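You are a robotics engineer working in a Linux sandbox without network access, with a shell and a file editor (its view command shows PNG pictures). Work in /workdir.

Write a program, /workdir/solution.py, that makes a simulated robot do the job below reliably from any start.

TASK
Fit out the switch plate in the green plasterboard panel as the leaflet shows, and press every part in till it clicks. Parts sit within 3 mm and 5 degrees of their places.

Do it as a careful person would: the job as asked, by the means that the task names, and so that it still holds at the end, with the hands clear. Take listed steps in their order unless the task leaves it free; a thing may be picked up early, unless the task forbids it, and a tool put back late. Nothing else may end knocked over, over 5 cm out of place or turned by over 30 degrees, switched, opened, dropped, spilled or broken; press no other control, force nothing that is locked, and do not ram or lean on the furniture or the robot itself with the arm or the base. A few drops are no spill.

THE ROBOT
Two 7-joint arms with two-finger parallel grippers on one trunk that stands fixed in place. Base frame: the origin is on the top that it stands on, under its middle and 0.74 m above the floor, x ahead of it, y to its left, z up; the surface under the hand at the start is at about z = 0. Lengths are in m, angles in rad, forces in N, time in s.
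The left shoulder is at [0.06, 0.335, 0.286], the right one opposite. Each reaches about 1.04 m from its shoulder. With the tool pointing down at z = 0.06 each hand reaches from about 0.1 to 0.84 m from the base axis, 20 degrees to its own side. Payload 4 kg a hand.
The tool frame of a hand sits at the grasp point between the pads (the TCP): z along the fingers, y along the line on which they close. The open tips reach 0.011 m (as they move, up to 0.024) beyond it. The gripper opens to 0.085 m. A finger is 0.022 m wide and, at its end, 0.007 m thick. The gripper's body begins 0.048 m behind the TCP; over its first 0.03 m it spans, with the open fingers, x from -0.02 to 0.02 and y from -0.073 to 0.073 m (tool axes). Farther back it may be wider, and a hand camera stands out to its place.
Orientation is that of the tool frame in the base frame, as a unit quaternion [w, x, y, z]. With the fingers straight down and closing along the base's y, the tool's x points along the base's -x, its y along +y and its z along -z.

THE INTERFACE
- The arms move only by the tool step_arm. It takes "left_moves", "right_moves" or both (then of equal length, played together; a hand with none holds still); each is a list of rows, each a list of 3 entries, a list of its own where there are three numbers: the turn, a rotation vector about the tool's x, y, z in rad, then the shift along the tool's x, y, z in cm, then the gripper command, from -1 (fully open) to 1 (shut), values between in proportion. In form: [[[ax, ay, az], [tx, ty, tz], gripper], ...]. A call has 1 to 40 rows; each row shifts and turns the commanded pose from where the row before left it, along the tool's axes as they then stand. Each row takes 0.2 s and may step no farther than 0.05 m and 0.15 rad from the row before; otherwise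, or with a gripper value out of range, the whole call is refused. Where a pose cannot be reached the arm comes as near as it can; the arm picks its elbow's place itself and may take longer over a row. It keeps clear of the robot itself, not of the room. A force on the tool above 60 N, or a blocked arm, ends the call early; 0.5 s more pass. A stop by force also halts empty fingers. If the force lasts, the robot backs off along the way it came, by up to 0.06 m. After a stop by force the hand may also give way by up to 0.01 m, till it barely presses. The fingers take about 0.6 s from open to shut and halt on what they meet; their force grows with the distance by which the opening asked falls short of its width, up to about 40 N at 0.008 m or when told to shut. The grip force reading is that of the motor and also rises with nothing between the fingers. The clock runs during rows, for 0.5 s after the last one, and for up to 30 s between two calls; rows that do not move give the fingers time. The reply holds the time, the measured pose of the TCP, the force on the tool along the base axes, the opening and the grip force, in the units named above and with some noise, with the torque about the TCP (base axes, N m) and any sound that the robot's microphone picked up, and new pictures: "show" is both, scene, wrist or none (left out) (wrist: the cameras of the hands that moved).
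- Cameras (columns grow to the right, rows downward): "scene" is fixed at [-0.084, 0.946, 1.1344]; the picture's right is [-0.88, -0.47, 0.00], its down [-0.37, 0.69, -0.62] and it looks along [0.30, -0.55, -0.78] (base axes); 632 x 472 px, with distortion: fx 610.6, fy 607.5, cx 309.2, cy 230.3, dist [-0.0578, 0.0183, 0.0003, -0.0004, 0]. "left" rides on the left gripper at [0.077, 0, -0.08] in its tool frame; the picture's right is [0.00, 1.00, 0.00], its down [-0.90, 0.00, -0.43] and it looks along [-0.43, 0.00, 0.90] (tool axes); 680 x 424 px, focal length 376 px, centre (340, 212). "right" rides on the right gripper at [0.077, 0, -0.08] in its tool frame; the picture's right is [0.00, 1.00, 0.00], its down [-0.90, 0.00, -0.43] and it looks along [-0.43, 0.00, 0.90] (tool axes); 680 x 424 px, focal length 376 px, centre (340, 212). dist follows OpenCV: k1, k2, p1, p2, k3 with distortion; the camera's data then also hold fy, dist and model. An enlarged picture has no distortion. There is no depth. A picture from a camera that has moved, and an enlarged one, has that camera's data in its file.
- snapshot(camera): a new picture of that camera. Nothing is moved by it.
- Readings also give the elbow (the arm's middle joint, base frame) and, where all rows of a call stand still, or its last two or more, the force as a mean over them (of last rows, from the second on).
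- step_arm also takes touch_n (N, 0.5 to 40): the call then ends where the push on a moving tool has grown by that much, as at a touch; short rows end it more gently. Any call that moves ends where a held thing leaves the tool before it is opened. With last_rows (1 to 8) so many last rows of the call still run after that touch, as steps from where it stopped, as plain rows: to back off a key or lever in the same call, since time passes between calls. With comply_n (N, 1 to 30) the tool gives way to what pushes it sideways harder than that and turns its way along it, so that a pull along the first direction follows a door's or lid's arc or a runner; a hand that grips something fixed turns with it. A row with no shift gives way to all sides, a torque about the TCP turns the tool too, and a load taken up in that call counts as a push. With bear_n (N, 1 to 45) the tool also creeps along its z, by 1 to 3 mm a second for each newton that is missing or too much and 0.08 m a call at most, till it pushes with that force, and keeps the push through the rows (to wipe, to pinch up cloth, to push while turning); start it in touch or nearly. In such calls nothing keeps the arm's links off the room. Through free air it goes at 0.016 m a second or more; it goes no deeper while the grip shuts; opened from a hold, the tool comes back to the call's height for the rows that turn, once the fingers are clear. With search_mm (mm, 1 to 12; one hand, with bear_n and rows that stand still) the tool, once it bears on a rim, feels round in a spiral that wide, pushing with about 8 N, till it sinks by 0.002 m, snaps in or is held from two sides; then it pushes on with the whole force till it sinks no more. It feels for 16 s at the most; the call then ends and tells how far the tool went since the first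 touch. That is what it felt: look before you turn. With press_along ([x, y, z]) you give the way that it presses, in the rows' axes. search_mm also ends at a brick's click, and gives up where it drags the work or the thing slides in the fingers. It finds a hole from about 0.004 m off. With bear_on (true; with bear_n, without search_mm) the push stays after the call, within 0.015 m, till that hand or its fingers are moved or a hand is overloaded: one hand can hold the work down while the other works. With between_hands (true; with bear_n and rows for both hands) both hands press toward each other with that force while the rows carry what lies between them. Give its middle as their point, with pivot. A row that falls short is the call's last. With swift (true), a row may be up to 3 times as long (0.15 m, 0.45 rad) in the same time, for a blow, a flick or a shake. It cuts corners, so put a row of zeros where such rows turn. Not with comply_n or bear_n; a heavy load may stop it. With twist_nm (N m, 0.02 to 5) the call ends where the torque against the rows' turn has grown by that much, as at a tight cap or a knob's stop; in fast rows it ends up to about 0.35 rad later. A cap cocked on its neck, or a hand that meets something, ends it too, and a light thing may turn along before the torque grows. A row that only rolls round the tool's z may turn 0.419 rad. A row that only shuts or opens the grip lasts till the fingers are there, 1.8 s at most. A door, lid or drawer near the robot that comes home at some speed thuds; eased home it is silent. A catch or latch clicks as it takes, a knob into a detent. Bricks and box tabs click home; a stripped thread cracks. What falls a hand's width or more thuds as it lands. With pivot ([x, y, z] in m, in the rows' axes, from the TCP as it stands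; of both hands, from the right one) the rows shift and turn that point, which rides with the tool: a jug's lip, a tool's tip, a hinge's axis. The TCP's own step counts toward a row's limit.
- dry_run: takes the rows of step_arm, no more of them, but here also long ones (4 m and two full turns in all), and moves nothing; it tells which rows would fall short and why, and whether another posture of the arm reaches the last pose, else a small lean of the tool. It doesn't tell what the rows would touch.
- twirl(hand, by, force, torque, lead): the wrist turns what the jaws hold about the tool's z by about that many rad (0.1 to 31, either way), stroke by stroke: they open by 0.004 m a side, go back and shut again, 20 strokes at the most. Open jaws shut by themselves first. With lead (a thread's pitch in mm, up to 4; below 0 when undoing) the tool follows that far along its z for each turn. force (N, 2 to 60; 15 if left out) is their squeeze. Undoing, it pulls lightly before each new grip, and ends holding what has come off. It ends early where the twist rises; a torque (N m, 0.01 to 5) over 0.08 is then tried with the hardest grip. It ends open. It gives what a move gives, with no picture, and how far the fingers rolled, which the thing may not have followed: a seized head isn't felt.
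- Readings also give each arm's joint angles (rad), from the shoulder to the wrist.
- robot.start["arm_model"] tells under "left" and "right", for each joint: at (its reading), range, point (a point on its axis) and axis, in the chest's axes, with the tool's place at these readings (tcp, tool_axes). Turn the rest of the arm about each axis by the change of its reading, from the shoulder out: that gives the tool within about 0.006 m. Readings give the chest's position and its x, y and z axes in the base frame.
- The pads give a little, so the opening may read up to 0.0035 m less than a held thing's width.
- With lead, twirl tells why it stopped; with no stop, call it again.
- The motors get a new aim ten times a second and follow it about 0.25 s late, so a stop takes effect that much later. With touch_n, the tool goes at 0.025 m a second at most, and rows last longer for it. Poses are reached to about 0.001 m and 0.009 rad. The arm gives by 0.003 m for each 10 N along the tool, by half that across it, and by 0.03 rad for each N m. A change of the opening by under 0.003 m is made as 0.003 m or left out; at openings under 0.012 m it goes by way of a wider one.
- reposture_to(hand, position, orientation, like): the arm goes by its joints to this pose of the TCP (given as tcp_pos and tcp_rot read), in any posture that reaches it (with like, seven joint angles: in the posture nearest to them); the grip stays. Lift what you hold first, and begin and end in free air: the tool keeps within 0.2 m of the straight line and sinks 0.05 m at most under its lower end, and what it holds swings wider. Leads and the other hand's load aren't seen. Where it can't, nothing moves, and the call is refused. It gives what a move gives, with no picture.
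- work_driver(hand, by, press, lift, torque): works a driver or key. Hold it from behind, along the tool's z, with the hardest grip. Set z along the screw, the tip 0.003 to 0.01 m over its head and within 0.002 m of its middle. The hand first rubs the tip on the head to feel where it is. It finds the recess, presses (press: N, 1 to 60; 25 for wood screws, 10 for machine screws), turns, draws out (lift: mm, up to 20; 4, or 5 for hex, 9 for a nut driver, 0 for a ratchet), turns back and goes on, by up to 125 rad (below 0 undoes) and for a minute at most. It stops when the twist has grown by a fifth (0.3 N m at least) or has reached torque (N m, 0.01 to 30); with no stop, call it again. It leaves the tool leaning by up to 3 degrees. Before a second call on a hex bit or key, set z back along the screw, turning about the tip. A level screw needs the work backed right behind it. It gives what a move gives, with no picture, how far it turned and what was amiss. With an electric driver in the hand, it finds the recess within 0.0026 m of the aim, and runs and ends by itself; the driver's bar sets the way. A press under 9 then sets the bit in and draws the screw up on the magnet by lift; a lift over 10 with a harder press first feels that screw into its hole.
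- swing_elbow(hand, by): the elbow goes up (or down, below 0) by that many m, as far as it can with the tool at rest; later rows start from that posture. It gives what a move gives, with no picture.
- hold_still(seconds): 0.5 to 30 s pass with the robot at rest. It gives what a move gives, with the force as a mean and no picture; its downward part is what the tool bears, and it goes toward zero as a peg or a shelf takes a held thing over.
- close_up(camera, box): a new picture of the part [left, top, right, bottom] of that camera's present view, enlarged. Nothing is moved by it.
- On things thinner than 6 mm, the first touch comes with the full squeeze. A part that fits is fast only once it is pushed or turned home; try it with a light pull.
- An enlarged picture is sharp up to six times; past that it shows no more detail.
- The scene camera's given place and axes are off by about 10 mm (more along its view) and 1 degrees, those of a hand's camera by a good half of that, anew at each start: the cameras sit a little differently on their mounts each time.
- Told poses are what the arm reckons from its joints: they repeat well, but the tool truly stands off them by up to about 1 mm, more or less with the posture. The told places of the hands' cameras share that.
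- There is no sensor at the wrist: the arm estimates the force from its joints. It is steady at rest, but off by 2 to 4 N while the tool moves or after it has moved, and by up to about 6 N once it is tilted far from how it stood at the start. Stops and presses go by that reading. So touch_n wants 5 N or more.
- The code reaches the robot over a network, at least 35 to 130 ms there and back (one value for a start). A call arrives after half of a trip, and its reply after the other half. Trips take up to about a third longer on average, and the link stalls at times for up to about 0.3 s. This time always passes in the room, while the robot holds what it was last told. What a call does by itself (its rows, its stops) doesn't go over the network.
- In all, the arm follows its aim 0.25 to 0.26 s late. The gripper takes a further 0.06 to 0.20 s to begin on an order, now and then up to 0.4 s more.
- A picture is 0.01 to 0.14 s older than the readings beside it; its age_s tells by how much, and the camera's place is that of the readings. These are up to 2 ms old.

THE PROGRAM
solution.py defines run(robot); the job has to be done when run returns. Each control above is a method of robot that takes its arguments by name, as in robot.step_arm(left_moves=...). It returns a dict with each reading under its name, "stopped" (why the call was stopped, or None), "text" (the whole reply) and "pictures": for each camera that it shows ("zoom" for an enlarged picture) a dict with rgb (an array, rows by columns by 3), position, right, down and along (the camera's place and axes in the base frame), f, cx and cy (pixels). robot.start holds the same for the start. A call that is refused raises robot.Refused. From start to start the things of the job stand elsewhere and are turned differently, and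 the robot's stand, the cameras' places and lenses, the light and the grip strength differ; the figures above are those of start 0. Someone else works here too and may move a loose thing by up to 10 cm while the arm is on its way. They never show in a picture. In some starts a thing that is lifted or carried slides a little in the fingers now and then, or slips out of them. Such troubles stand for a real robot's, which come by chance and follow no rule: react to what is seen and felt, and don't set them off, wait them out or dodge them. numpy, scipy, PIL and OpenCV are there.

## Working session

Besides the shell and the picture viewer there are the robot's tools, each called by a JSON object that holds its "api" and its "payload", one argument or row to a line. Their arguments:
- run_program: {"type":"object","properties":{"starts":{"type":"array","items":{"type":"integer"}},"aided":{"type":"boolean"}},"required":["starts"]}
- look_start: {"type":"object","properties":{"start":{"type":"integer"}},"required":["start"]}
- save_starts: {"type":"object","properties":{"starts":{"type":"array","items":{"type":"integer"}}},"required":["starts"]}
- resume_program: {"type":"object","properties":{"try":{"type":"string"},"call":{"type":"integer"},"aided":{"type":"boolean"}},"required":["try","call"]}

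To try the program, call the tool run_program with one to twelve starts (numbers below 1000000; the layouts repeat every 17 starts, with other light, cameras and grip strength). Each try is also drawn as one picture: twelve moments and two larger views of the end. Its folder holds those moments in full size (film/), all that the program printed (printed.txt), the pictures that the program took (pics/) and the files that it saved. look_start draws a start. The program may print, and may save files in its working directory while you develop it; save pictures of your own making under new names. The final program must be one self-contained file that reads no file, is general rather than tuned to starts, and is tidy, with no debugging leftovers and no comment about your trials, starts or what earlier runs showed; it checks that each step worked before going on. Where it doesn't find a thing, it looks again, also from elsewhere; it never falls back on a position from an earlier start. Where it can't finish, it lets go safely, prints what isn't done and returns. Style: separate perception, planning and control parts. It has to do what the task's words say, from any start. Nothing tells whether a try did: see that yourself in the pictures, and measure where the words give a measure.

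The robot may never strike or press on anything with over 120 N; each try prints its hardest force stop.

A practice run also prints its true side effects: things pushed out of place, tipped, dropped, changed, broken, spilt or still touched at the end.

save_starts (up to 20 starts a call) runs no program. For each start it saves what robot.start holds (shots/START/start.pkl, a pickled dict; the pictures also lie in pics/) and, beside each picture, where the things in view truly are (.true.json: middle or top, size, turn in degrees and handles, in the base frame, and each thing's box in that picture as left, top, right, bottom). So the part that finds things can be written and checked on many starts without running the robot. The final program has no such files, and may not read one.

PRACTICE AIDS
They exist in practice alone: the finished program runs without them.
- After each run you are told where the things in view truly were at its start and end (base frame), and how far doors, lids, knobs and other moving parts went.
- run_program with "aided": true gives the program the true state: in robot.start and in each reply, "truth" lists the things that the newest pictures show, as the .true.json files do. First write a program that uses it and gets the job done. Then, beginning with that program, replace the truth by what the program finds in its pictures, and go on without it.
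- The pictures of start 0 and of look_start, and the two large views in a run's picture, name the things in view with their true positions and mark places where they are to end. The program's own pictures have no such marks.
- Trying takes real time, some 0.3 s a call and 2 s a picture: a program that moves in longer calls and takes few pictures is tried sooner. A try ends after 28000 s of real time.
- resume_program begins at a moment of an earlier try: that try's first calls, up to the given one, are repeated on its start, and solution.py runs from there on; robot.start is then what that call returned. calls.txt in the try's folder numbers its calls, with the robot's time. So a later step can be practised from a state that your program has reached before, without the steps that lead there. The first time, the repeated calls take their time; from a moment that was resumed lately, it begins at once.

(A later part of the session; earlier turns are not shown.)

View /workdir/v/a.jpg

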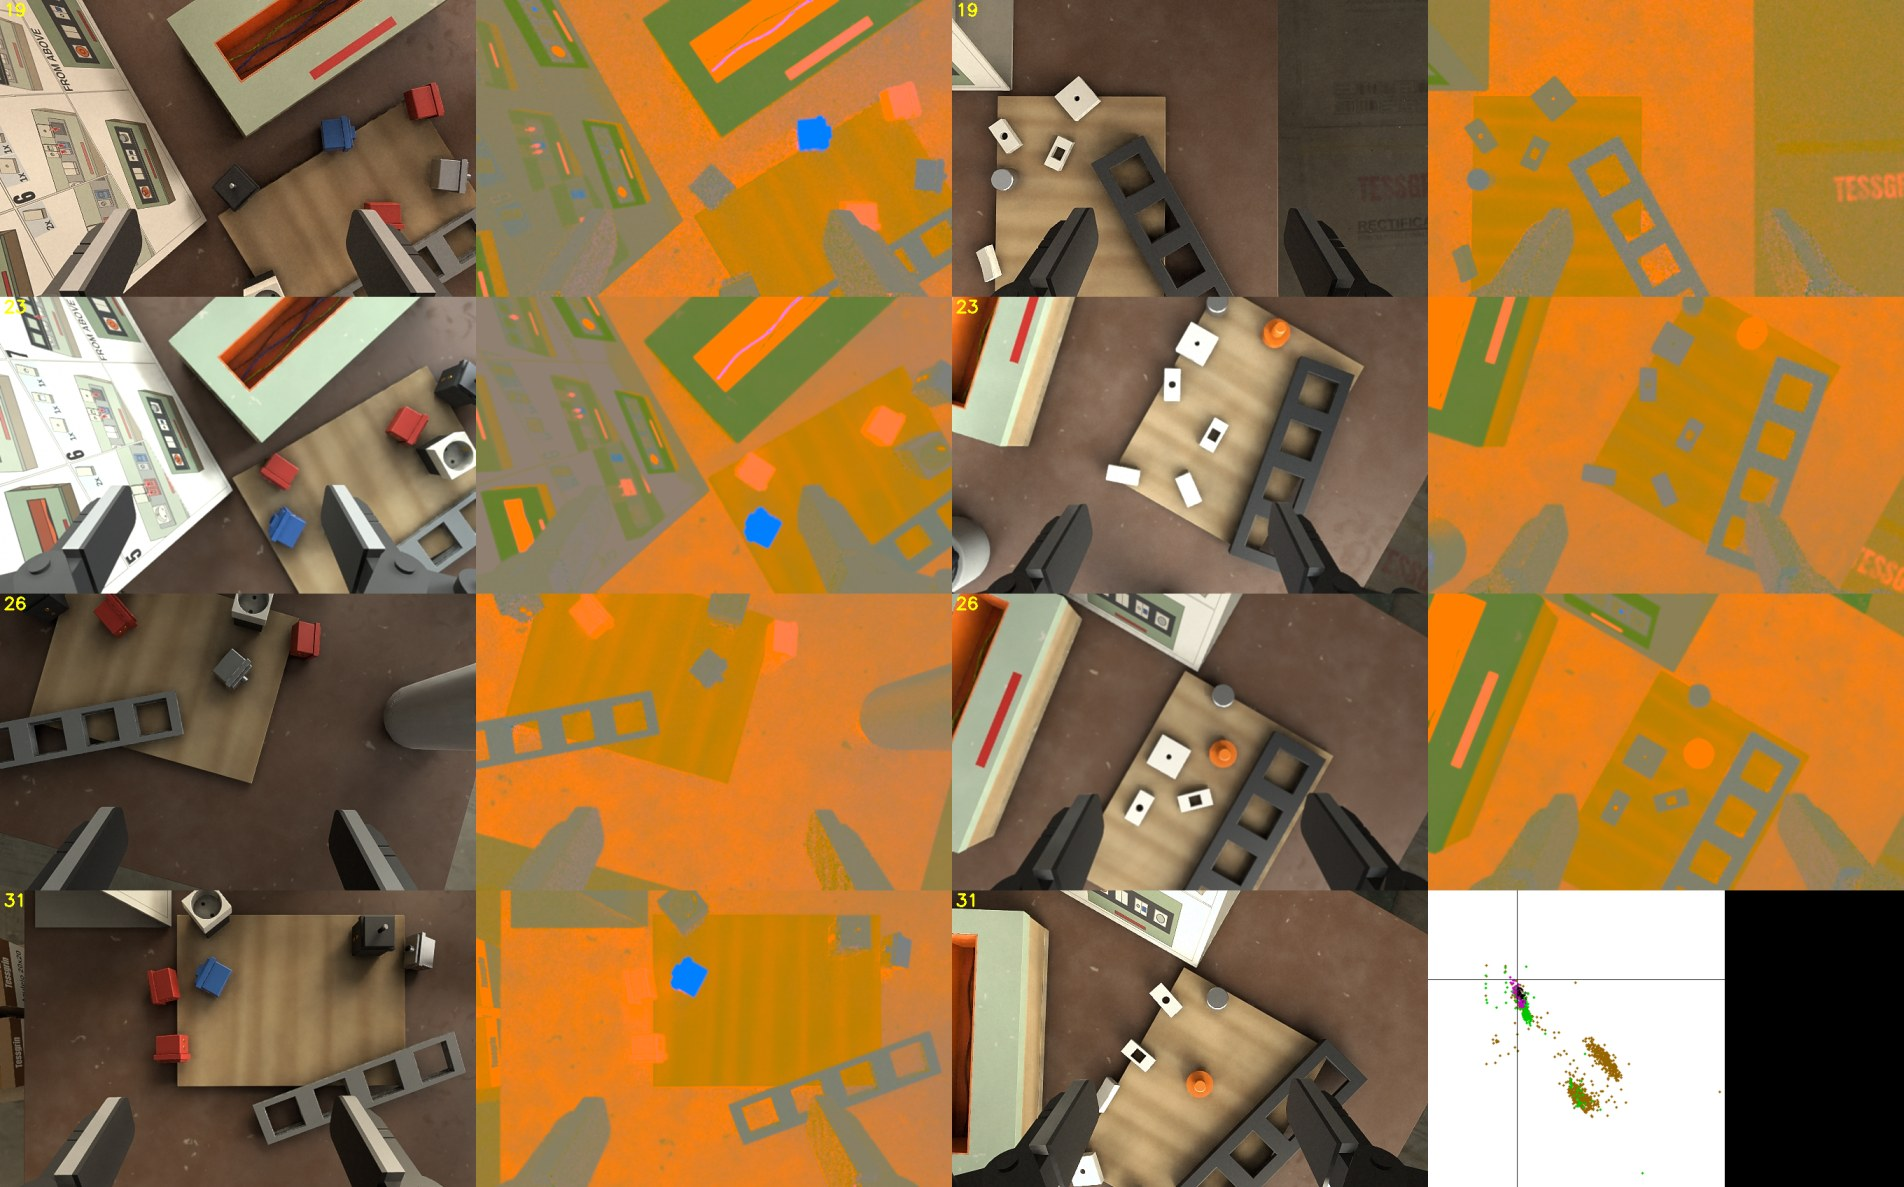

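```bash
cd /workdir && ls && wc -l src/*.py && cat src/a_geometry.py src/b_shapes.py
```

```text
S.py
__pycache__
build.py
cal.pk
delta3.pkl
dv.py
exp.py
lib0.py
lib1.py
m1.py
m2.py
m3.py
mont.py
pics
runs
shots
solution.py
src
start0
v
vis.py
  102 src/a_geometry.py
  206 src/b_shapes.py
  192 src/c1_edges.py
  157 src/d1_kinematics.py
   18 src/dev.py
  125 src/e_control.py
  800 total
"""Fit out the switch plate in the plasterboard panel, in the order of the leaflet.

The file has five parts: geometry, the shapes of the parts, perception, planning and control.
Poses are 4 x 4 matrices in the base frame; lengths are in m unless a table says mm.
"""
import itertools

import cv2
import numpy as np
from scipy.optimize import least_squares
from scipy.spatial.transform import Rotation

# ======================================================================================
# Geometry
# ======================================================================================

MM = 1e-3
UP = np.array([0.0, 0.0, 1.0])


def unit(v):
    return v / np.maximum(np.linalg.norm(v, axis=-1, keepdims=True), 1e-12)


def dot(a, b):
    return (a * b).sum(-1)


def wrap(angle):
    return (angle + np.pi) % (2 * np.pi) - np.pi


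def rot(vector):
    return Rotation.from_rotvec(vector).as_matrix()


def rotvec(matrix):
    return Rotation.from_matrix(matrix).as_rotvec()


def pose(R=np.eye(3), p=(0.0, 0.0, 0.0)):
    R, p = np.asarray(R), np.asarray(p)
    T = np.zeros(np.broadcast_shapes(R.shape[:-2], p.shape[:-1]) + (4, 4))
    T[..., :3, :3], T[..., :3, 3], T[..., 3, 3] = R, p, 1.0
    return T


def shift(x=0.0, y=0.0, z=0.0):
    return pose(p=np.stack(np.broadcast_arrays(x, y, z), -1))


def turn(axis, angle):
    angle = np.asarray(angle, float)
    vectors = angle.reshape(-1, 1) * np.eye(3)["xyz".index(axis)]
    return pose(rot(vectors).reshape(angle.shape + (3, 3)))


def inv(T):
    R = np.swapaxes(T[..., :3, :3], -1, -2)
    return pose(R, -(R @ T[..., :3, 3:])[..., 0])


def apply(T, points):
    """Points (n, 3) or one point carried by one pose or by a stack of poses."""
    points = np.asarray(points, float)
    moved = np.atleast_2d(points) @ np.swapaxes(T[..., :3, :3], -1, -2) + T[..., None, :3, 3]
    return moved[..., 0, :] if points.ndim == 1 else moved


def nudge(T, step):
    """The pose after a small turn and shift (six numbers) in its own axes."""
    return T @ pose(rot(step[:3]), step[3:6])


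def raised(T, height):
    return shift(z=height) @ T


def yaw_of(T):
    return np.arctan2(T[..., 1, 0], T[..., 0, 0])


def tilt_of(T):
    return np.arccos(np.clip(T[..., 2, 2], -1, 1))


def levelled(T):
    return shift(*T[:3, 3]) @ turn("z", yaw_of(T))


def apart(A, B):
    """Distance and angle between two poses."""
    cosine = ((A[..., :3, :3] * B[..., :3, :3]).sum((-1, -2)) - 1) / 2
    return np.linalg.norm(A[..., :3, 3] - B[..., :3, 3], axis=-1), np.arccos(np.clip(cosine, -1, 1))


def grid(*axes):
    """Every combination of the values, as one flat array for each axis."""
    return [a.ravel() for a in np.meshgrid(*axes, indexing="ij")]


FINGERS_DOWN = turn("x", np.pi)


# ======================================================================================
# Shapes (all sizes here in mm)
# ======================================================================================

OUTLINE, MARK = 0, 1    # kinds of edge: MARK edges tell look-alike parts and poses apart


def rectangle(width, length, x=0.0, y=0.0):
    return np.array([[-width, -length], [width, -length], [width, length], [-width, length]]) / 2 + [x, y]


def circle(diameter, x=0.0, y=0.0, corners=24):
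    angles = np.arange(corners) * 2 * np.pi / corners
    return np.c_[np.cos(angles), np.sin(angles)] * diameter / 2 * (1 + 3.2 / corners ** 2) + [x, y]


class Boxes:
    """A set of oriented boxes: poses (n, 4, 4) and half sizes (n, 3), in m."""

    def __init__(self, poses=np.zeros((0, 4, 4)), halves=np.zeros((0, 3))):
        self.poses, self.halves = poses, halves

    @classmethod
    def spanning(cls, *spans):
        """Boxes given as (x0, x1, y0, y1, z0, z1) in mm."""
        spans = np.array(spans, float).reshape(-1, 3, 2) * MM
        return cls(pose(p=spans.mean(2)), np.abs(spans[..., 1] - spans[..., 0]) / 2)

    def at(self, T):
        return Boxes(T @ self.poses, self.halves)

    def __add__(self, other):
        return Boxes(np.concatenate([self.poses, other.poses]), np.concatenate([self.halves, other.halves]))

    def corners(self):
        signs = np.array(list(itertools.product((-1, 1), repeat=3)))
        return apply(self.poses, signs * self.halves[:, None])


class Shape:
    """A rigid thing: convex solids that hide, boxes that collide, and points along its edges."""

    def __init__(self, spacing=1.5):
        self.spacing = spacing
        self.solids = []
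        self.boxes = Boxes()
        self._samples = []

    def solid(self, outline, z0, z1):
        along = unit(np.roll(outline, -1, 0) - outline)
        sides = np.c_[along[:, 1], -along[:, 0], np.zeros(len(along))]
        offsets = np.r_[dot(sides[:, :2], outline), z1, -z0]
        corners = np.vstack([np.c_[outline, np.full(len(outline), z)] for z in (z0, z1)])
        self.solids.append((np.vstack([sides, UP, -UP]), offsets * MM, corners * MM))
        low, high = outline.min(0), outline.max(0)
        self.boxes += Boxes.spanning(low[0], high[0], low[1], high[1], z0, z1)
        return self

    def edge(self, a, b, face1, face2, fillet=0.0, trim=0.8, limb=False, tag=OUTLINE):
        """A straight edge between two faces; a limb edge shows only where it is on the outline."""
        length = np.linalg.norm(b - a)
        trim = min(trim, length / 2)
        count = max(1, int((length - 2 * trim) / self.spacing))
        along = (b - a) / length
        for k in range(count):
            point = a + along * (trim + (length - 2 * trim) * (k + 0.5) / count)
            self._samples.append(np.r_[point * MM, along, face1, face2, fillet * MM, limb, tag])

    def rim(self, outline, z, facing=1, wall=1, fillet=0.0, tag=OUTLINE):
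        """A level ring of edges. wall: 1 round a solid, -1 round a hole, 0 for a printed line."""
        top = UP * facing
        for a, b in zip(outline, np.roll(outline, -1, 0)):
            along = unit(b - a)
            side = np.array([along[1], -along[0], 0.0]) * wall if wall else top
            self.edge(np.r_[a, z], np.r_[b, z], top, side, fillet, 0.8 * (len(outline) == 4), tag=tag)
        return self

    def prism(self, outline, z0, z1, fillet=0.4, tag=OUTLINE):
        self.solid(outline, z0, z1).rim(outline, z1, 1, 1, fillet, tag).rim(outline, z0, -1, 1, fillet, tag)
        sides, curved = self.solids[-1][0][:-2], len(outline) > 4
        for k, corner in enumerate(outline):
            self.edge(np.r_[corner, z0], np.r_[corner, z1], sides[k - 1], sides[k],
                      0.0 if curved else fillet, limb=curved, tag=tag)
        return self

    def end_marks(self, outline, y):
        """A line printed on both end faces; the outline is given in x and z."""
        for sign in (-1, 1):
            face = np.array([0.0, sign, 0.0])
            for a, b in zip(outline, np.roll(outline, -1, 0)):
                self.edge(np.array([a[0], sign * y, a[1]]), np.array([b[0], sign * y, b[1]]),
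                          face, face, trim=0.0, tag=MARK)
        return self

    def finished(self):
        table = np.array(self._samples)
        self.points, self.tangents, self.face1, self.face2 = (table[:, k:k + 3] for k in (0, 3, 6, 9))
        self.fillets, self.limbs, self.tags = table[:, 12], table[:, 13] > 0, table[:, 14]
        self.corners = np.vstack([corners for _, _, corners in self.solids])
        self.middle = (self.corners.min(0) + self.corners.max(0)) / 2
        self.radius = np.linalg.norm(self.corners - self.middle, axis=1).max()
        return self


PANEL_TOP = 60 * MM
BOARD_TOP = 9 * MM
WINDOWS = (-106.5, -35.5, 35.5, 106.5)      # along the panel, which has its red stripe at -y
HALF_WINDOW = 11.3


def panel_shape():
    shape = Shape(4).solid(rectangle(330, 170), -60, 0)
    shape.rim(rectangle(330, 170), 0, fillet=0.3)
    return shape.rim(rectangle(119.6, 11.7, 0, -70), 0, wall=0, tag=MARK).finished()


def board_shape():
    return Shape(6).solid(rectangle(240, 320), -9, 0).rim(rectangle(240, 320), 0, fillet=0.5).finished()


def frame_shape(length, width, thickness, window, depth):
    """A plate with four windows; z = 0 is its top."""
    shape = Shape(3)
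    outline, rail = rectangle(length, width), (width - window) / 2
    shape.rim(outline, 0, 1, 1, 0.3).rim(outline, -thickness, -1, 1, 0.3)
    for sign in (-1, 1):
        shape.solid(rectangle(length, rail, 0, sign * (width - rail) / 2), -thickness, 0)
    limits = [-length / 2] + [x + sign * window / 2 for x in WINDOWS for sign in (-1, 1)] + [length / 2]
    for x0, x1 in zip(limits[::2], limits[1::2]):
        shape.solid(rectangle(x1 - x0, window, (x0 + x1) / 2), -thickness, 0)
    for x in WINDOWS:
        shape.rim(rectangle(window, window, x), 0, wall=-1)
    shape.finished()
    shape.corners = np.vstack([shape.corners, np.c_[rectangle(264, 54), [-depth] * 4] * MM])
    return shape


def module_body(width):
    """The part of a module below its flange; z = 0 is the underside of the flange."""
    shape = Shape().prism(rectangle(width - 3.4, 40), -25, 0, 0.8)
    for z in (-8.0, -17.0):
        shape.end_marks(circle(5.0, 0, z, 10), 20.2)
    return shape


def module_shape(width):
    return module_body(width).prism(rectangle(width, 44.6), 0, 7, 0.3).prism(rectangle(width - 6, 38.6), 7, 11, 0.7)


def cover_shape(width, height=9.0):
    shape = Shape().prism(rectangle(width, 44.6), 0, height)
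    return shape.rim(rectangle(width - 5, 39.6), 0, -1, -1, tag=MARK)


def socket_shape():
    return module_body(44.6).prism(rectangle(44.6, 44.6), 0, 16).rim(circle(39, corners=40), 16, wall=-1).finished()


SHAPES = {
    "panel": panel_shape(),
    "board": board_shape(),
    "support frame": frame_shape(286, 60, 5, 45.4, 11),
    "front frame": frame_shape(296, 80, 13, 46.4, 13),
    "socket": socket_shape(),
    "switch": module_shape(22).rim(rectangle(8, 18), 11, wall=0).finished(),
    "aerial module": module_shape(22).prism(circle(9.6), 11, 17.5, 0).finished(),
    "data module": module_shape(22).prism(rectangle(13.4, 16), 11, 16, 0.2).finished(),
    "dimmer": module_shape(44.6).prism(circle(6, corners=12), 11, 25, 0.5).finished(),
    "rocker": cover_shape(22, 9.5).finished(),
    "round-hole cover": cover_shape(22).rim(circle(11), 9, wall=-1, tag=MARK).finished(),
    "square-hole cover": cover_shape(22).rim(rectangle(14.5, 17), 9, wall=-1, tag=MARK).finished(),
    "dimmer cover": cover_shape(44.6).rim(circle(8, corners=16), 9, wall=-1).finished(),
    "knob": Shape().prism(circle(30, corners=40), 0, 16, 1.0).rim(circle(6.5, corners=12), 0, -1, -1).finished(),
    "dust stopper": Shape().prism(circle(37, corners=40), 0, 11, 0).prism(circle(16), 11, 27, 1.0).finished(),
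}

# The gripper: how far the finger tips reach beyond the TCP at each opening.
OPENINGS = np.array([0, 8.8, 17.2, 25.2, 34.4, 42.4, 51.2, 59.2, 68.4, 76.4, 85.2]) * MM
TIP_REACH = np.array([23.8, 24.3, 24.2, 23.9, 23.2, 22.3, 20.8, 19.1, 16.8, 14.2, 10.8]) * MM
FULL_OPENING = OPENINGS[-1]
FINGER_WIDTH = 22 * MM
_LOOK = unit(np.array([-0.43, 0.0, 0.9028]))
CAMERA_MOUNT = pose(np.c_[[0, 1, 0], [-_LOOK[2], 0, _LOOK[0]], _LOOK], [0.077, 0, -0.08])
HAND_BODY = Boxes.spanning((-20, 20, -73, 73, -78, -45), (-40, 40, -45, 45, -145, -75),
                           (-48, 48, -48, 48, -360, -145), (20, 105, -40, 40, -130, -68))


def tip_reach(opening):
    return float(np.interp(opening, OPENINGS, TIP_REACH))


def finger_boxes(inner, outer=None, grow=0.0):
    """The room, in the tool frame, that the fingers sweep between two openings."""
    outer = inner if outer is None else outer
    a, b, tip = inner / 2 / MM - grow, outer / 2 / MM + grow, tip_reach(inner) / MM + grow
    spans = []
    for sign in (-1, 1):
        for half, thick, z0, z1 in ((11, 7.5, -40, 0), (11, 15.5, -42, -7), (14, 35, -65, -36)):
            spans.append((-half - grow, half + grow, sign * a, sign * (b + thick), tip + z0, tip + z1))
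    return Boxes.spanning(*spans)


def hand_boxes(inner, outer=None):
    return finger_boxes(inner, outer) + HAND_BODY
```

```bash
cd /workdir && cat src/c1_edges.py
```

```text
# ======================================================================================
# Perception: fitting the edges of a shape to pictures
# ======================================================================================

PICTURE_SIZE, FOCAL_LENGTH = (680, 424), 375.7
COARSE = (2.0, 2.0, 1.5, 1.0, 1.0)          # search widths of successive fitting rounds, mm
FINE = (1.0, 0.7, 0.5, 0.4, 0.3, 0.3)
FREE = (1.0, 1.0, 1.0, 0.05, 0.05, 0.05)    # how far a fit may turn and shift from its guess
LEVEL = (1e-4, 1e-4, 1.0, 0.05, 0.05, 0.05)
ON_TABLE = (1e-4, 1e-4, 1.0, 0.05, 0.05, 1e-5)


class Eye:
    """What has been learnt about one hand camera: the error of its mount and its colour cast."""

    def __init__(self):
        self.mount_error = np.zeros(6)
        self.cast = np.zeros(2)


class View:
    """One picture with the pose of its camera."""

    def __init__(self, picture, opening, eye):
        self.image = cv2.GaussianBlur(picture["rgb"].astype(np.float32), (0, 0), 0.7)
        axes = Rotation.from_matrix(np.c_[picture["right"], picture["down"], picture["along"]]).as_matrix()
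        self.told = pose(axes, picture["position"])
        self.tool = self.told @ inv(CAMERA_MOUNT)
        self.focal, self.centre = picture["f"], np.array([picture["cx"], picture["cy"]]) - 0.5
        self.eye = eye
        self.fingers = finger_boxes(opening, grow=1.0).at(self.tool)
        self.update()

    def update(self):
        self.camera = nudge(self.told, self.eye.mount_error)
        self.origin, self._to_camera = self.camera[:3, 3], inv(self.camera)

    def depth(self, points):
        return apply(self._to_camera, points)[..., 2]

    def project(self, points):
        local = apply(self._to_camera, points)
        return local[..., :2] / np.maximum(local[..., 2:], 1e-3) * self.focal + self.centre

    def shows(self, pixels, border=4):
        return ((pixels >= border) & (pixels < np.array(self.image.shape[1::-1]) - border)).all(-1)

    def on_level(self, pixels, height):
        """Where the lines of sight through the pixels meet a level plane."""
        local = (np.asarray(pixels, float) - self.centre) / self.focal
        rays = np.concatenate([local, np.ones_like(local[..., :1])], -1) @ self.camera[:3, :3].T
        return self.origin + rays * (height - self.origin[2]) / np.minimum(rays[..., 2:], -0.05)


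def first_hit(normals, offsets, points, eye):
    """Whether the line from each point to the eye passes through a convex solid."""
    slope = (eye - points) @ normals.swapaxes(-1, -2)
    slope = np.where(np.abs(slope) < 1e-12, 1e-12, slope)
    crossing = (offsets - points @ normals.swapaxes(-1, -2)) / slope
    enters = np.maximum(np.where(slope < 0, crossing, -np.inf).max(-1), 0)
    return enters < np.minimum(np.where(slope > 0, crossing, np.inf).min(-1), 1)


def behind(boxes, points, eye):
    """Which of the points the boxes hide from the eye."""
    back = inv(boxes.poses)
    faces = np.vstack([np.eye(3), -np.eye(3)])
    offsets = np.tile(boxes.halves, 2)[:, None]
    return first_hit(faces, offsets, apply(back, points), apply(back, eye)[:, None]).any(0)


class Matches:
    """The visible edge points of a shape at a pose, each paired with the nearest edge in a picture."""

    def __init__(self, shape, T, view, width, hiders=Boxes()):
        self.view = view
        self._select(shape, T, hiders + view.fingers)
        self.count = len(self.index)
        self.weight = self.offset = np.zeros(self.count)
        if self.count:
            self._search(T, shape.tangents[self.index], width * MM)

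    def _select(self, shape, T, hiders):
        eye = apply(inv(T), self.view.origin)
        sight = unit(eye - shape.points)
        front1, front2 = dot(shape.face1, sight) > 0, dot(shape.face2, sight) > 0
        outline = front1 != front2
        ridge = unit(shape.face1 + shape.face2)
        outward = unit(np.cross(shape.tangents, sight))
        outward *= np.sign(dot(outward, ridge) + 1e-9)[:, None]
        rounding = np.where(outline[:, None], outward, ridge) - shape.face1 - shape.face2
        points = shape.points + shape.fillets[:, None] * rounding
        index = np.flatnonzero((front1 | front2) & (outline | ~shape.limbs))
        index = index[self.view.shows(self.view.project(apply(T, points[index])))]
        for normals, offsets, _ in shape.solids:
            index = index[~first_hit(normals, offsets, shape.points[index] + 0.2 * MM * ridge[index], eye)]
        index = index[~behind(hiders, apply(T, points[index] + 0.3 * MM * ridge[index]), self.view.origin)]
        self.index, self.points, self.outline, self.tags = index, points[index], outline[index], shape.tags[index]

    def _search(self, T, tangents, width):
        view, world = self.view, apply(T, self.points)
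        self.pixels = view.project(world)
        along = unit(view.project(world + 1e-4 * tangents @ T[:3, :3].T) - self.pixels)
        self.normals = np.c_[-along[:, 1], along[:, 0]]
        self.scale = view.depth(world) / view.focal
        self.sigma = np.maximum(width / self.scale, 0.8)
        reach = min(int(np.ceil(3 * np.median(self.sigma))) + 2, 120)
        line = self.pixels[:, None] + np.arange(-reach, reach + 1)[:, None] * self.normals[:, None]
        a, b, c = (cv2.remap(view.image, (line + k * along[:, None]).astype(np.float32), None, cv2.INTER_LINEAR,
                             borderMode=cv2.BORDER_REPLICATE) for k in (-1.5, 0, 1.5))
        profile = (a + b + c) / 3
        across = np.linalg.norm(profile[:, 2:] - profile[:, :-2], axis=2) / 2
        askew = np.linalg.norm(a - c, axis=2)[:, 2:-2] / 3
        before, here, after = across[:, :-2], across[:, 1:-1], across[:, 2:]
        peak = (here > before) & (here >= after)
        offsets = np.arange(2 - reach, reach - 1) + peak * 0.5 * (before - after) / np.minimum(before - 2 * here + after, -1e-6)
        weights = peak * here ** 2 / (here ** 2 + 25 + askew ** 2) * np.exp(-0.5 * (offsets / self.sigma[:, None]) ** 2)
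        best = (np.arange(self.count), weights.argmax(1))
        self.offset, self.weight = offsets[best], weights[best]

    def pull(self):
        """How each offset, in units of its sigma, changes as its point moves in the camera's axes."""
        lever = -dot(self.normals, (self.pixels - self.view.centre) / self.view.focal)
        return np.c_[self.normals, lever] / (self.scale * self.sigma)[:, None]

    def pose_slopes(self, T):
        pull = self.pull() @ self.view.camera[:3, :3].T @ T[:3, :3]
        return np.c_[np.cross(self.points, pull), pull]

    def camera_slopes(self, T):
        pull = self.pull()
        return -np.c_[np.cross(apply(inv(self.view.camera) @ T, self.points), pull), pull]


def fit(shape, guess, views, widths, slack=FREE, hiders=Boxes()):
    """The pose near the guess at which the shape's edges lie on those of the pictures."""
    T, stiffness = guess, 1 / np.square(slack)
    for width in widths:
        moved = inv(guess) @ T
        normal, right = np.diag(stiffness), -stiffness * np.r_[rotvec(moved[:3, :3]), moved[:3, 3]]
        for view in views:
            matches = Matches(shape, T, view, width, hiders)
            if matches.count:
                slopes = matches.pose_slopes(T)
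                weighted = slopes.T * matches.weight / 4
                normal += weighted @ slopes
                right += weighted @ (matches.offset / matches.sigma)
        T = nudge(T, np.linalg.solve(normal, right))
    return T


def edge_support(shape, T, views, hiders=Boxes(), width=0.5, tag=None):
    """The share, 0 to 1, of the shape's visible edges (or of those with a tag) that the pictures bear out."""
    found = [Matches(shape, T, view, width, hiders) for view in views]
    weights = np.concatenate([m.weight if tag is None else m.weight[m.tags == tag] for m in found])
    return weights.sum() / (len(weights) + 3)


def calibrate(eye, views, panels):
    """Find the error of a camera's mount from views of the panel, given a rough panel pose in each."""
    shape = SHAPES["panel"]
    seen = [inv(view.camera) @ T for view, T in zip(views, panels)]
    start = shift(*panels[0][:2, 3], PANEL_TOP) @ turn("z", yaw_of(panels[0]))

    def panel_at(x):
        return start @ shift(x[6], x[7], 0) @ turn("z", x[8])

    x = np.zeros(9)
    for width in (1.5, 1.0, 0.7, 0.7):
        pairs = []
        for k, view in enumerate(views):
            T = fit(shape, view.camera @ seen[k], [view], (width,))
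            seen[k] = inv(view.camera) @ T
            matches = Matches(shape, T, view, width)
            slopes = matches.camera_slopes(T)
            spread = np.linalg.inv((slopes.T * matches.weight) @ slopes + np.eye(6))
            pairs.append(np.linalg.cholesky(np.linalg.inv(4 * spread + np.diag([0.0015] * 3 + [0.0004] * 3) ** 2)).T)

        def misfit(x):
            rows = []
            for view, local, weight in zip(views, seen, pairs):
                error = inv(nudge(view.told, x[:6])) @ panel_at(x) @ inv(local)
                rows.append(weight @ np.r_[rotvec(error[:3, :3]), error[:3, 3]])
            return np.concatenate(rows + [x[:6] / ([0.02] * 3 + [0.02] * 3)])

        x = least_squares(misfit, x, loss="soft_l1", f_scale=2.0, x_scale=1e-3).x
        eye.mount_error = x[:6]
        for view in views:
            view.update()
    return panel_at(x), np.linalg.norm(misfit(x)[:-6].reshape(-1, 6), axis=1)
```

```bash
cd /workdir && cat src/d1_kinematics.py src/e_control.py src/dev.py build.py
```

```text
# ======================================================================================
# Planning: reach, room and paths
# ======================================================================================

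UPPER_ARM, FOREARM, WRIST_TO_TCP = 0.4208, 0.3145, 0.3095
ELBOW_RANGE, BEND_RANGE, ROLL_LIMIT = (0.3, 2.53), (0.15, 2.04), 3.05


def shoulder_of(side):
    return np.array([0.06, 0.335 * side, 0.286])


def angle_about(axis, a, b):
    return np.arctan2(dot(np.cross(a, b), axis), dot(a, b))


def posture(side, T):
    """The seven joint angles that hold the tool at T with the elbow up; side is 1 (left) or -1."""
    tool = T[..., :3, 2]
    reach = T[..., :3, 3] - WRIST_TO_TCP * tool - shoulder_of(side)
    span = np.clip(np.linalg.norm(reach, axis=-1, keepdims=True), 0.11, UPPER_ARM + FOREARM - 1e-4)
    ahead = unit(reach)
    along = (UPPER_ARM ** 2 - FOREARM ** 2 + span ** 2) / (2 * span)
    elbow = along * ahead + np.sqrt(UPPER_ARM ** 2 - along ** 2) * unit(UP - ahead[..., 2:] * ahead)
    upper, fore = unit(elbow), unit(span * ahead - elbow)
    hinge, wrist_hinge = unit(np.cross(upper, fore)), unit(np.cross(fore, tool))
    azimuth = np.arctan2(reach[..., 1], reach[..., 0])
    return np.stack([
        -side * azimuth, np.arctan2(dot(upper, np.cross(hinge, UP)), upper[..., 2]), 0 * azimuth,
        np.arccos(np.clip(dot(upper, fore), -1, 1)), side * angle_about(fore, hinge, wrist_hinge),
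        np.arccos(np.clip(dot(fore, tool), -1, 1)), side * angle_about(tool, wrist_hinge, -T[..., :3, 1])], -1)


def posture_margin(joints):
    """How far, roughly in rad, a posture keeps from the joint limits and from a stretched wrist."""
    swing, _, _, elbow, twist, bend, roll = np.moveaxis(joints, -1, 0)
    return np.min([2.0 - np.abs(swing), 2.5 * (ELBOW_RANGE[1] - elbow), elbow - ELBOW_RANGE[0], 2.3 - np.abs(twist),
                   bend - BEND_RANGE[0], BEND_RANGE[1] - bend, ROLL_LIMIT - np.abs(roll)], axis=0)


def reach_margin(side, T):
    return posture_margin(posture(side, T))


def box_gaps(A, half_a, B, half_b):
    """Gap between pairs of boxes by separating axes; below 0 where they overlap."""
    axes_a, axes_b = np.swapaxes(A[:, :3, :3], 1, 2), np.swapaxes(B[:, :3, :3], 1, 2)
    crossed = np.cross(axes_a[:, :, None], axes_b[:, None]).reshape(-1, 9, 3)
    crossed = np.where(np.linalg.norm(crossed, axis=2, keepdims=True) < 1e-4, axes_a[:, :1], unit(crossed))
    axes = np.concatenate([axes_a, axes_b, crossed], 1)
    between = np.abs(axes @ (A - B)[:, :3, 3:])
    extent = np.abs(axes @ A[:, :3, :3]) @ half_a[..., None] + np.abs(axes @ B[:, :3, :3]) @ half_b[..., None]
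    return (between - extent)[..., 0].max(1)


def clearance(body, poses, obstacles, enough=0.03):
    """The least gap between a set of boxes, put at each of the poses, and the obstacles."""
    result = np.full(len(poses), enough)
    if not len(poses) or not len(obstacles.poses):
        return result
    placed = poses[:, None] @ body.poses
    local = apply(inv(obstacles.poses), placed[..., :3, 3].reshape(-1, 3))
    outside = np.linalg.norm(np.maximum(np.abs(local) - obstacles.halves[:, None], 0), axis=2)
    near = outside.reshape(-1, *placed.shape[:2]) < np.linalg.norm(body.halves, axis=1) + enough
    other, case, own = np.nonzero(near)
    for k in range(0, len(case), 20000):
        o, c, w = other[k:k + 20000], case[k:k + 20000], own[k:k + 20000]
        np.minimum.at(result, c, box_gaps(placed[c, w], body.halves[w], obstacles.poses[o], obstacles.halves[o]))
    return result


def swing_and_heading(T):
    """The tool's lean from straight down, as a level rotation vector, and its heading."""
    axis = np.cross(-UP, T[:3, 2])
    swing = unit(axis) * np.arctan2(np.linalg.norm(axis), -T[2, 2])
    return swing, yaw_of(pose(rot(-swing)) @ T)


def line_path(A, B, step=0.04, angle=0.13, laps=0):
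    """Poses from A (left out) to B along a straight line; laps adds whole turns about the vertical."""
    (swing_a, heading_a), (swing_b, heading_b) = swing_and_heading(A), swing_and_heading(B)
    turned = wrap(heading_b - heading_a) + 2 * np.pi * laps
    count = max(1, int(np.ceil(max(np.linalg.norm(B[:3, 3] - A[:3, 3]) / step,
                                   np.hypot(turned, 1.4 * np.linalg.norm(swing_b - swing_a)) / angle))))
    s = np.arange(1, count + 1) / count
    path = pose(rot(swing_a + s[:, None] * (swing_b - swing_a))) @ turn("z", heading_a + s * turned) @ FINGERS_DOWN
    path[:, :3, 3] = A[:3, 3] + s[:, None] * (B[:3, 3] - A[:3, 3])
    return path


def round_shoulder(side, path, least=0.262):
    """The path, pushed outward wherever the wrist would come too near the shoulder."""
    path = path.copy()
    reach = path[:, :3, 3] - WRIST_TO_TCP * path[:, :3, 2] - shoulder_of(side)
    wanted = np.sqrt(np.maximum(least ** 2 - reach[:, 2] ** 2, 0.2 ** 2))
    push = np.maximum(wanted - np.linalg.norm(reach[:, :2], axis=1), 0)
    push[-1] = 0
    path[:, :2, 3] += unit(reach[:, :2]) * push[:, None]
    return path


def refined(start, path):
    """The path with poses put in between, so that every step fits into one row."""
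    return np.concatenate([line_path(A, B, 0.045, 0.14) for A, B in zip([start, *path[:-1]], path)])


def path_margin(side, path, roll):
    """The least reach margin along a path that begins with the last joint at roll."""
    joints = posture(side, path)
    joints[:, 6] = np.unwrap(np.r_[roll, joints[:, 6]])[1:]
    return posture_margin(joints).min()


def plan_path(side, start, roll, goal, body, obstacles, gap=0.015):
    """A path up, across and down, as low as the obstacles let it be; None if there is none."""
    ends = np.array([start, goal])
    least_margin = min(0.08, reach_margin(side, ends).min() - 0.03)
    least_gap = min(gap, clearance(body, ends, obstacles).min() - 1.5 * MM)
    middle = shift(0.40, 0.22 * side, 0) @ turn("z", yaw_of(goal)) @ FINGERS_DOWN
    for via in ([], [middle]):
        for height in np.arange(min(start[2, 3], goal[2, 3]), 0.40, 0.02):
            stations = [raised(T, max(height - T[2, 3], 0)) for T in (start, *via, goal)]
            for laps in (0, -1, 1):
                across = [round_shoulder(side, line_path(A, B, laps=laps * (k == 0)))
                          for k, (A, B) in enumerate(zip(stations, stations[1:]))]
                legs = [line_path(start, stations[0]), *across, line_path(stations[-1], goal)]
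                path = np.concatenate(legs)
                if path_margin(side, path, roll) < least_margin:
                    continue
                if (clearance(body, np.concatenate(across), obstacles).min() >= gap
                        and clearance(body, path, obstacles).min() >= least_gap):
                    moves = np.add(*apart(path, np.concatenate([[start], path[:-1]]))) > 1e-5
                    moves[-1] = True
                    return refined(start, path[moves])
                break
    return None


def plan_view(side, now, point, distance, obstacles, seen_from=(), slant=0.0):
    """A tool pose whose camera looks at the point, slanted from above, and not as in seen_from."""
    heading, lean, roll = grid(np.arange(24) * np.pi / 12, np.arange(-0.3, 0.95, 0.15), (-0.5, -0.25, 0, 0.25, 0.5))
    poses = turn("z", heading) @ FINGERS_DOWN @ turn("y", lean) @ turn("x", roll)
    cameras = poses @ CAMERA_MOUNT
    sight = cameras[:, :3, 2]
    poses[:, :3, 3] = point - distance * sight - cameras[:, :3, 3]
    joints, current = posture(side, poses), posture(side, now)
    margin = posture_margin(joints)
    cost = (3 * np.abs(np.arccos(-sight[:, 2]) - slant) + 0.3 * np.abs(joints - current)[:, 3:].sum(1)
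            + 0.5 * np.abs(roll) + 3 * np.maximum(0.4 - margin, 0))
    for earlier in seen_from:
        cost += 8 * np.maximum(0.65 - np.arccos(np.clip(sight @ unit(point - earlier), -1, 1)), 0)
    order = np.argsort(cost)
    order = order[margin[order] > 0.12][:300]
    order = order[clearance(hand_boxes(FULL_OPENING), poses[order], obstacles) > 0.025]
    return poses[order[0]] if len(order) else None


# ======================================================================================
# Control: one arm
# ======================================================================================


class Setback(Exception):
    """A step did not go as planned; the caller looks again and retries."""


class Slipped(Setback):
    """The held part has left the fingers."""


class Arm:
    """Moves one hand and takes its pictures. It keeps track of the pose that it has commanded."""

    def __init__(self, robot, name):
        self.robot, self.name = robot, name
        self.side = 1 if name == "left" else -1
        self.reply = robot.start
        self.aim = self.measured()
        self.width = FULL_OPENING if self.opening() > 0.08 else self.opening()
        self.mount_error = np.zeros(6)
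        self.load = Boxes()
        self.sounds = []

    def read(self, key):
        return np.array(self.reply[f"{self.name}_{key}"])

    def measured(self):
        return pose(Rotation.from_quat(np.roll(self.read("tcp_rot"), -1)).as_matrix(), self.read("tcp_pos"))

    def opening(self):
        return float(self.read("opening"))

    def body(self):
        return hand_boxes(self.opening()) + self.load

    def _note(self, reply):
        self.reply = reply
        if reply.get("heard"):
            self.sounds.append(str(reply["heard"]))

    def _rows(self, path):
        steps = inv(np.concatenate([[self.aim], path[:-1]])) @ path
        grip = float(np.clip(1 - 2 * self.width / FULL_OPENING, -1, 1))
        return [[rotvec(T[:3, :3]).tolist(), (100 * T[:3, 3]).tolist(), grip] for T in steps]

    def follow(self, path, **options):
        """Play a path. Returns why the call was stopped, or None."""
        for k in range(0, len(path), 40):
            piece = path[k:k + 40]
            self._note(self.robot.step_arm(**{f"{self.name}_moves": self._rows(piece)}, **options))
            stopped, measured = self.reply["stopped"], self.measured()
            distance, angle = apart(measured, piece[-1])
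            if stopped or "bear_n" in options or distance > 2.5 * MM or angle > 0.03:
                self.aim = measured
            else:
                error = inv(piece[-1]) @ measured
                self.aim = nudge(piece[-1], 0.25 * np.r_[rotvec(error[:3, :3]), error[:3, 3]])
            if stopped and "left the tool" in stopped:
                raise Slipped("the part left the fingers")
            if stopped:
                return stopped
        return None

    def run_path(self, path):
        """Play a path through free air and make sure that the hand got to its end."""
        stopped = self.follow(np.concatenate([path, path[-1:]]))
        distance, angle = apart(self.measured(), path[-1])
        if stopped or distance > 4 * MM or angle > 0.04:
            raise Setback(f"the {self.name} hand did not arrive ({stopped or 'it fell short'})")

    def line(self, *goals, step=0.04):
        self.run_path(np.concatenate([line_path(A, B, step) for A, B in zip([self.aim, *goals], goals)]))

    def set_width(self, width):
        self.width = min(width, FULL_OPENING)
        self.follow(np.array([self.aim]))

    def _in_reach(self, path):
        rows = self._rows(path)
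        return len(rows) > 40 or "fall short" not in self.robot.dry_run(**{f"{self.name}_moves": rows})["text"]

    def _posture_drift(self):
        return np.abs(self.read("joint angles") - posture(self.side, self.aim))[:6].max()

    def reposture(self, T):
        """Go to a pose by the joints, into the posture with the elbow up."""
        orientation = np.roll(Rotation.from_matrix(T[:3, :3]).as_quat(), 1)
        try:
            self._note(self.robot.reposture_to(hand=self.name, position=T[:3, 3].tolist(), orientation=orientation.tolist(),
                                               like=posture(self.side, T).tolist()))
        except self.robot.Refused as refusal:
            raise Setback(f"the {self.name} arm cannot change its posture: {refusal}") from None
        self.aim = self.measured()
        if self.reply["stopped"] and "left the tool" in self.reply["stopped"]:
            raise Slipped("the part left the fingers")

    def travel(self, goal, obstacles):
        """Go to a pose over the obstacles, with whatever the hand carries."""
        path = plan_path(self.side, self.aim, self.read("joint angles")[6], goal, self.body(), obstacles)
        if path is None or not self._in_reach(path):
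            log("  reposture", self.name, path is None, self.read("joint angles"))
            self.line(raised(self.aim, max(0.24 - self.aim[2, 3], 0)))
            self.reposture(shift(0.40, 0.25 * self.side, 0.28) @ FINGERS_DOWN)
            path = plan_path(self.side, self.aim, self.read("joint angles")[6], goal, self.body(), obstacles)
            if path is None:
                raise Setback(f"no path for the {self.name} hand")
        self.run_path(path)

    def picture(self, point=None, size=None):
        """A view from the hand's camera; with a point, enlarged to show that size around it."""
        if point is None:
            picture = self.robot.snapshot(camera=self.name)["pictures"][self.name]
        else:
            x, y, depth = apply(inv(nudge(self.aim @ CAMERA_MOUNT, self.mount_error)), point)
            centre = np.array(PICTURE_SIZE) / 2
            half = centre * np.clip(FOCAL_LENGTH * size / depth / PICTURE_SIZE[1], 1 / 6, 0.995)
            middle = np.clip(centre + FOCAL_LENGTH * np.array([x, y]) / depth, half, 2 * centre - half)
            box = [int(v) for v in (*(middle - half), *(middle + half))]
            picture = self.robot.close_up(camera=self.name, box=box)["pictures"]["zoom"]
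        return keep(View(picture, self.opening(), self.mount_error), picture, self)


import pickle, time, os
_N = [0]
def log(*a):
    print(*[np.round(x, 4).tolist() if isinstance(x, np.ndarray) else round(float(x), 4) if isinstance(x, (float, np.floating)) else x for x in a], file=open('log.txt','a'))
def keep(view, picture, arm):
    _N[0] += 1
    d = {k: v for k, v in picture.items() if k != 'rgb'}
    d.update(aim=arm.aim, hand=arm.name, opening=arm.opening(), mount_error=arm.mount_error, tag=TAG[0],
             reading={k: v for k, v in arm.reply.items() if k not in ('pictures', 'text', 'arm_model', 'truth')},
             png=cv2.imencode('.png', picture['rgb'][:, :, ::-1])[1].tobytes())
    view.number = _N[0]
    pickle.dump(d, open(f'p{_N[0]:03d}.pkl', 'wb'))
    return view
TAG = ['']
def show(T):
    return f'p{np.round(T[:3,3]/MM,1)} yaw {np.degrees(yaw_of(T)):.1f} z{np.round(np.degrees(T[:2,2]),1)}{T[2,2]:+.2f}'
import sys,glob,os
# build.py OUT [dev] [extra files...]
out=sys.argv[1]; rest=sys.argv[2:]
parts=sorted(f for f in glob.glob('/workdir/src/*.py') if not f.endswith('dev.py'))
text=''.join(open(f).read() for f in parts)
if 'dev' in rest:
    text+=open('/workdir/src/dev.py').read(); rest.remove('dev')
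for f in rest: text+='\n'+open(f).read()
open(out,'w').write(text)
```

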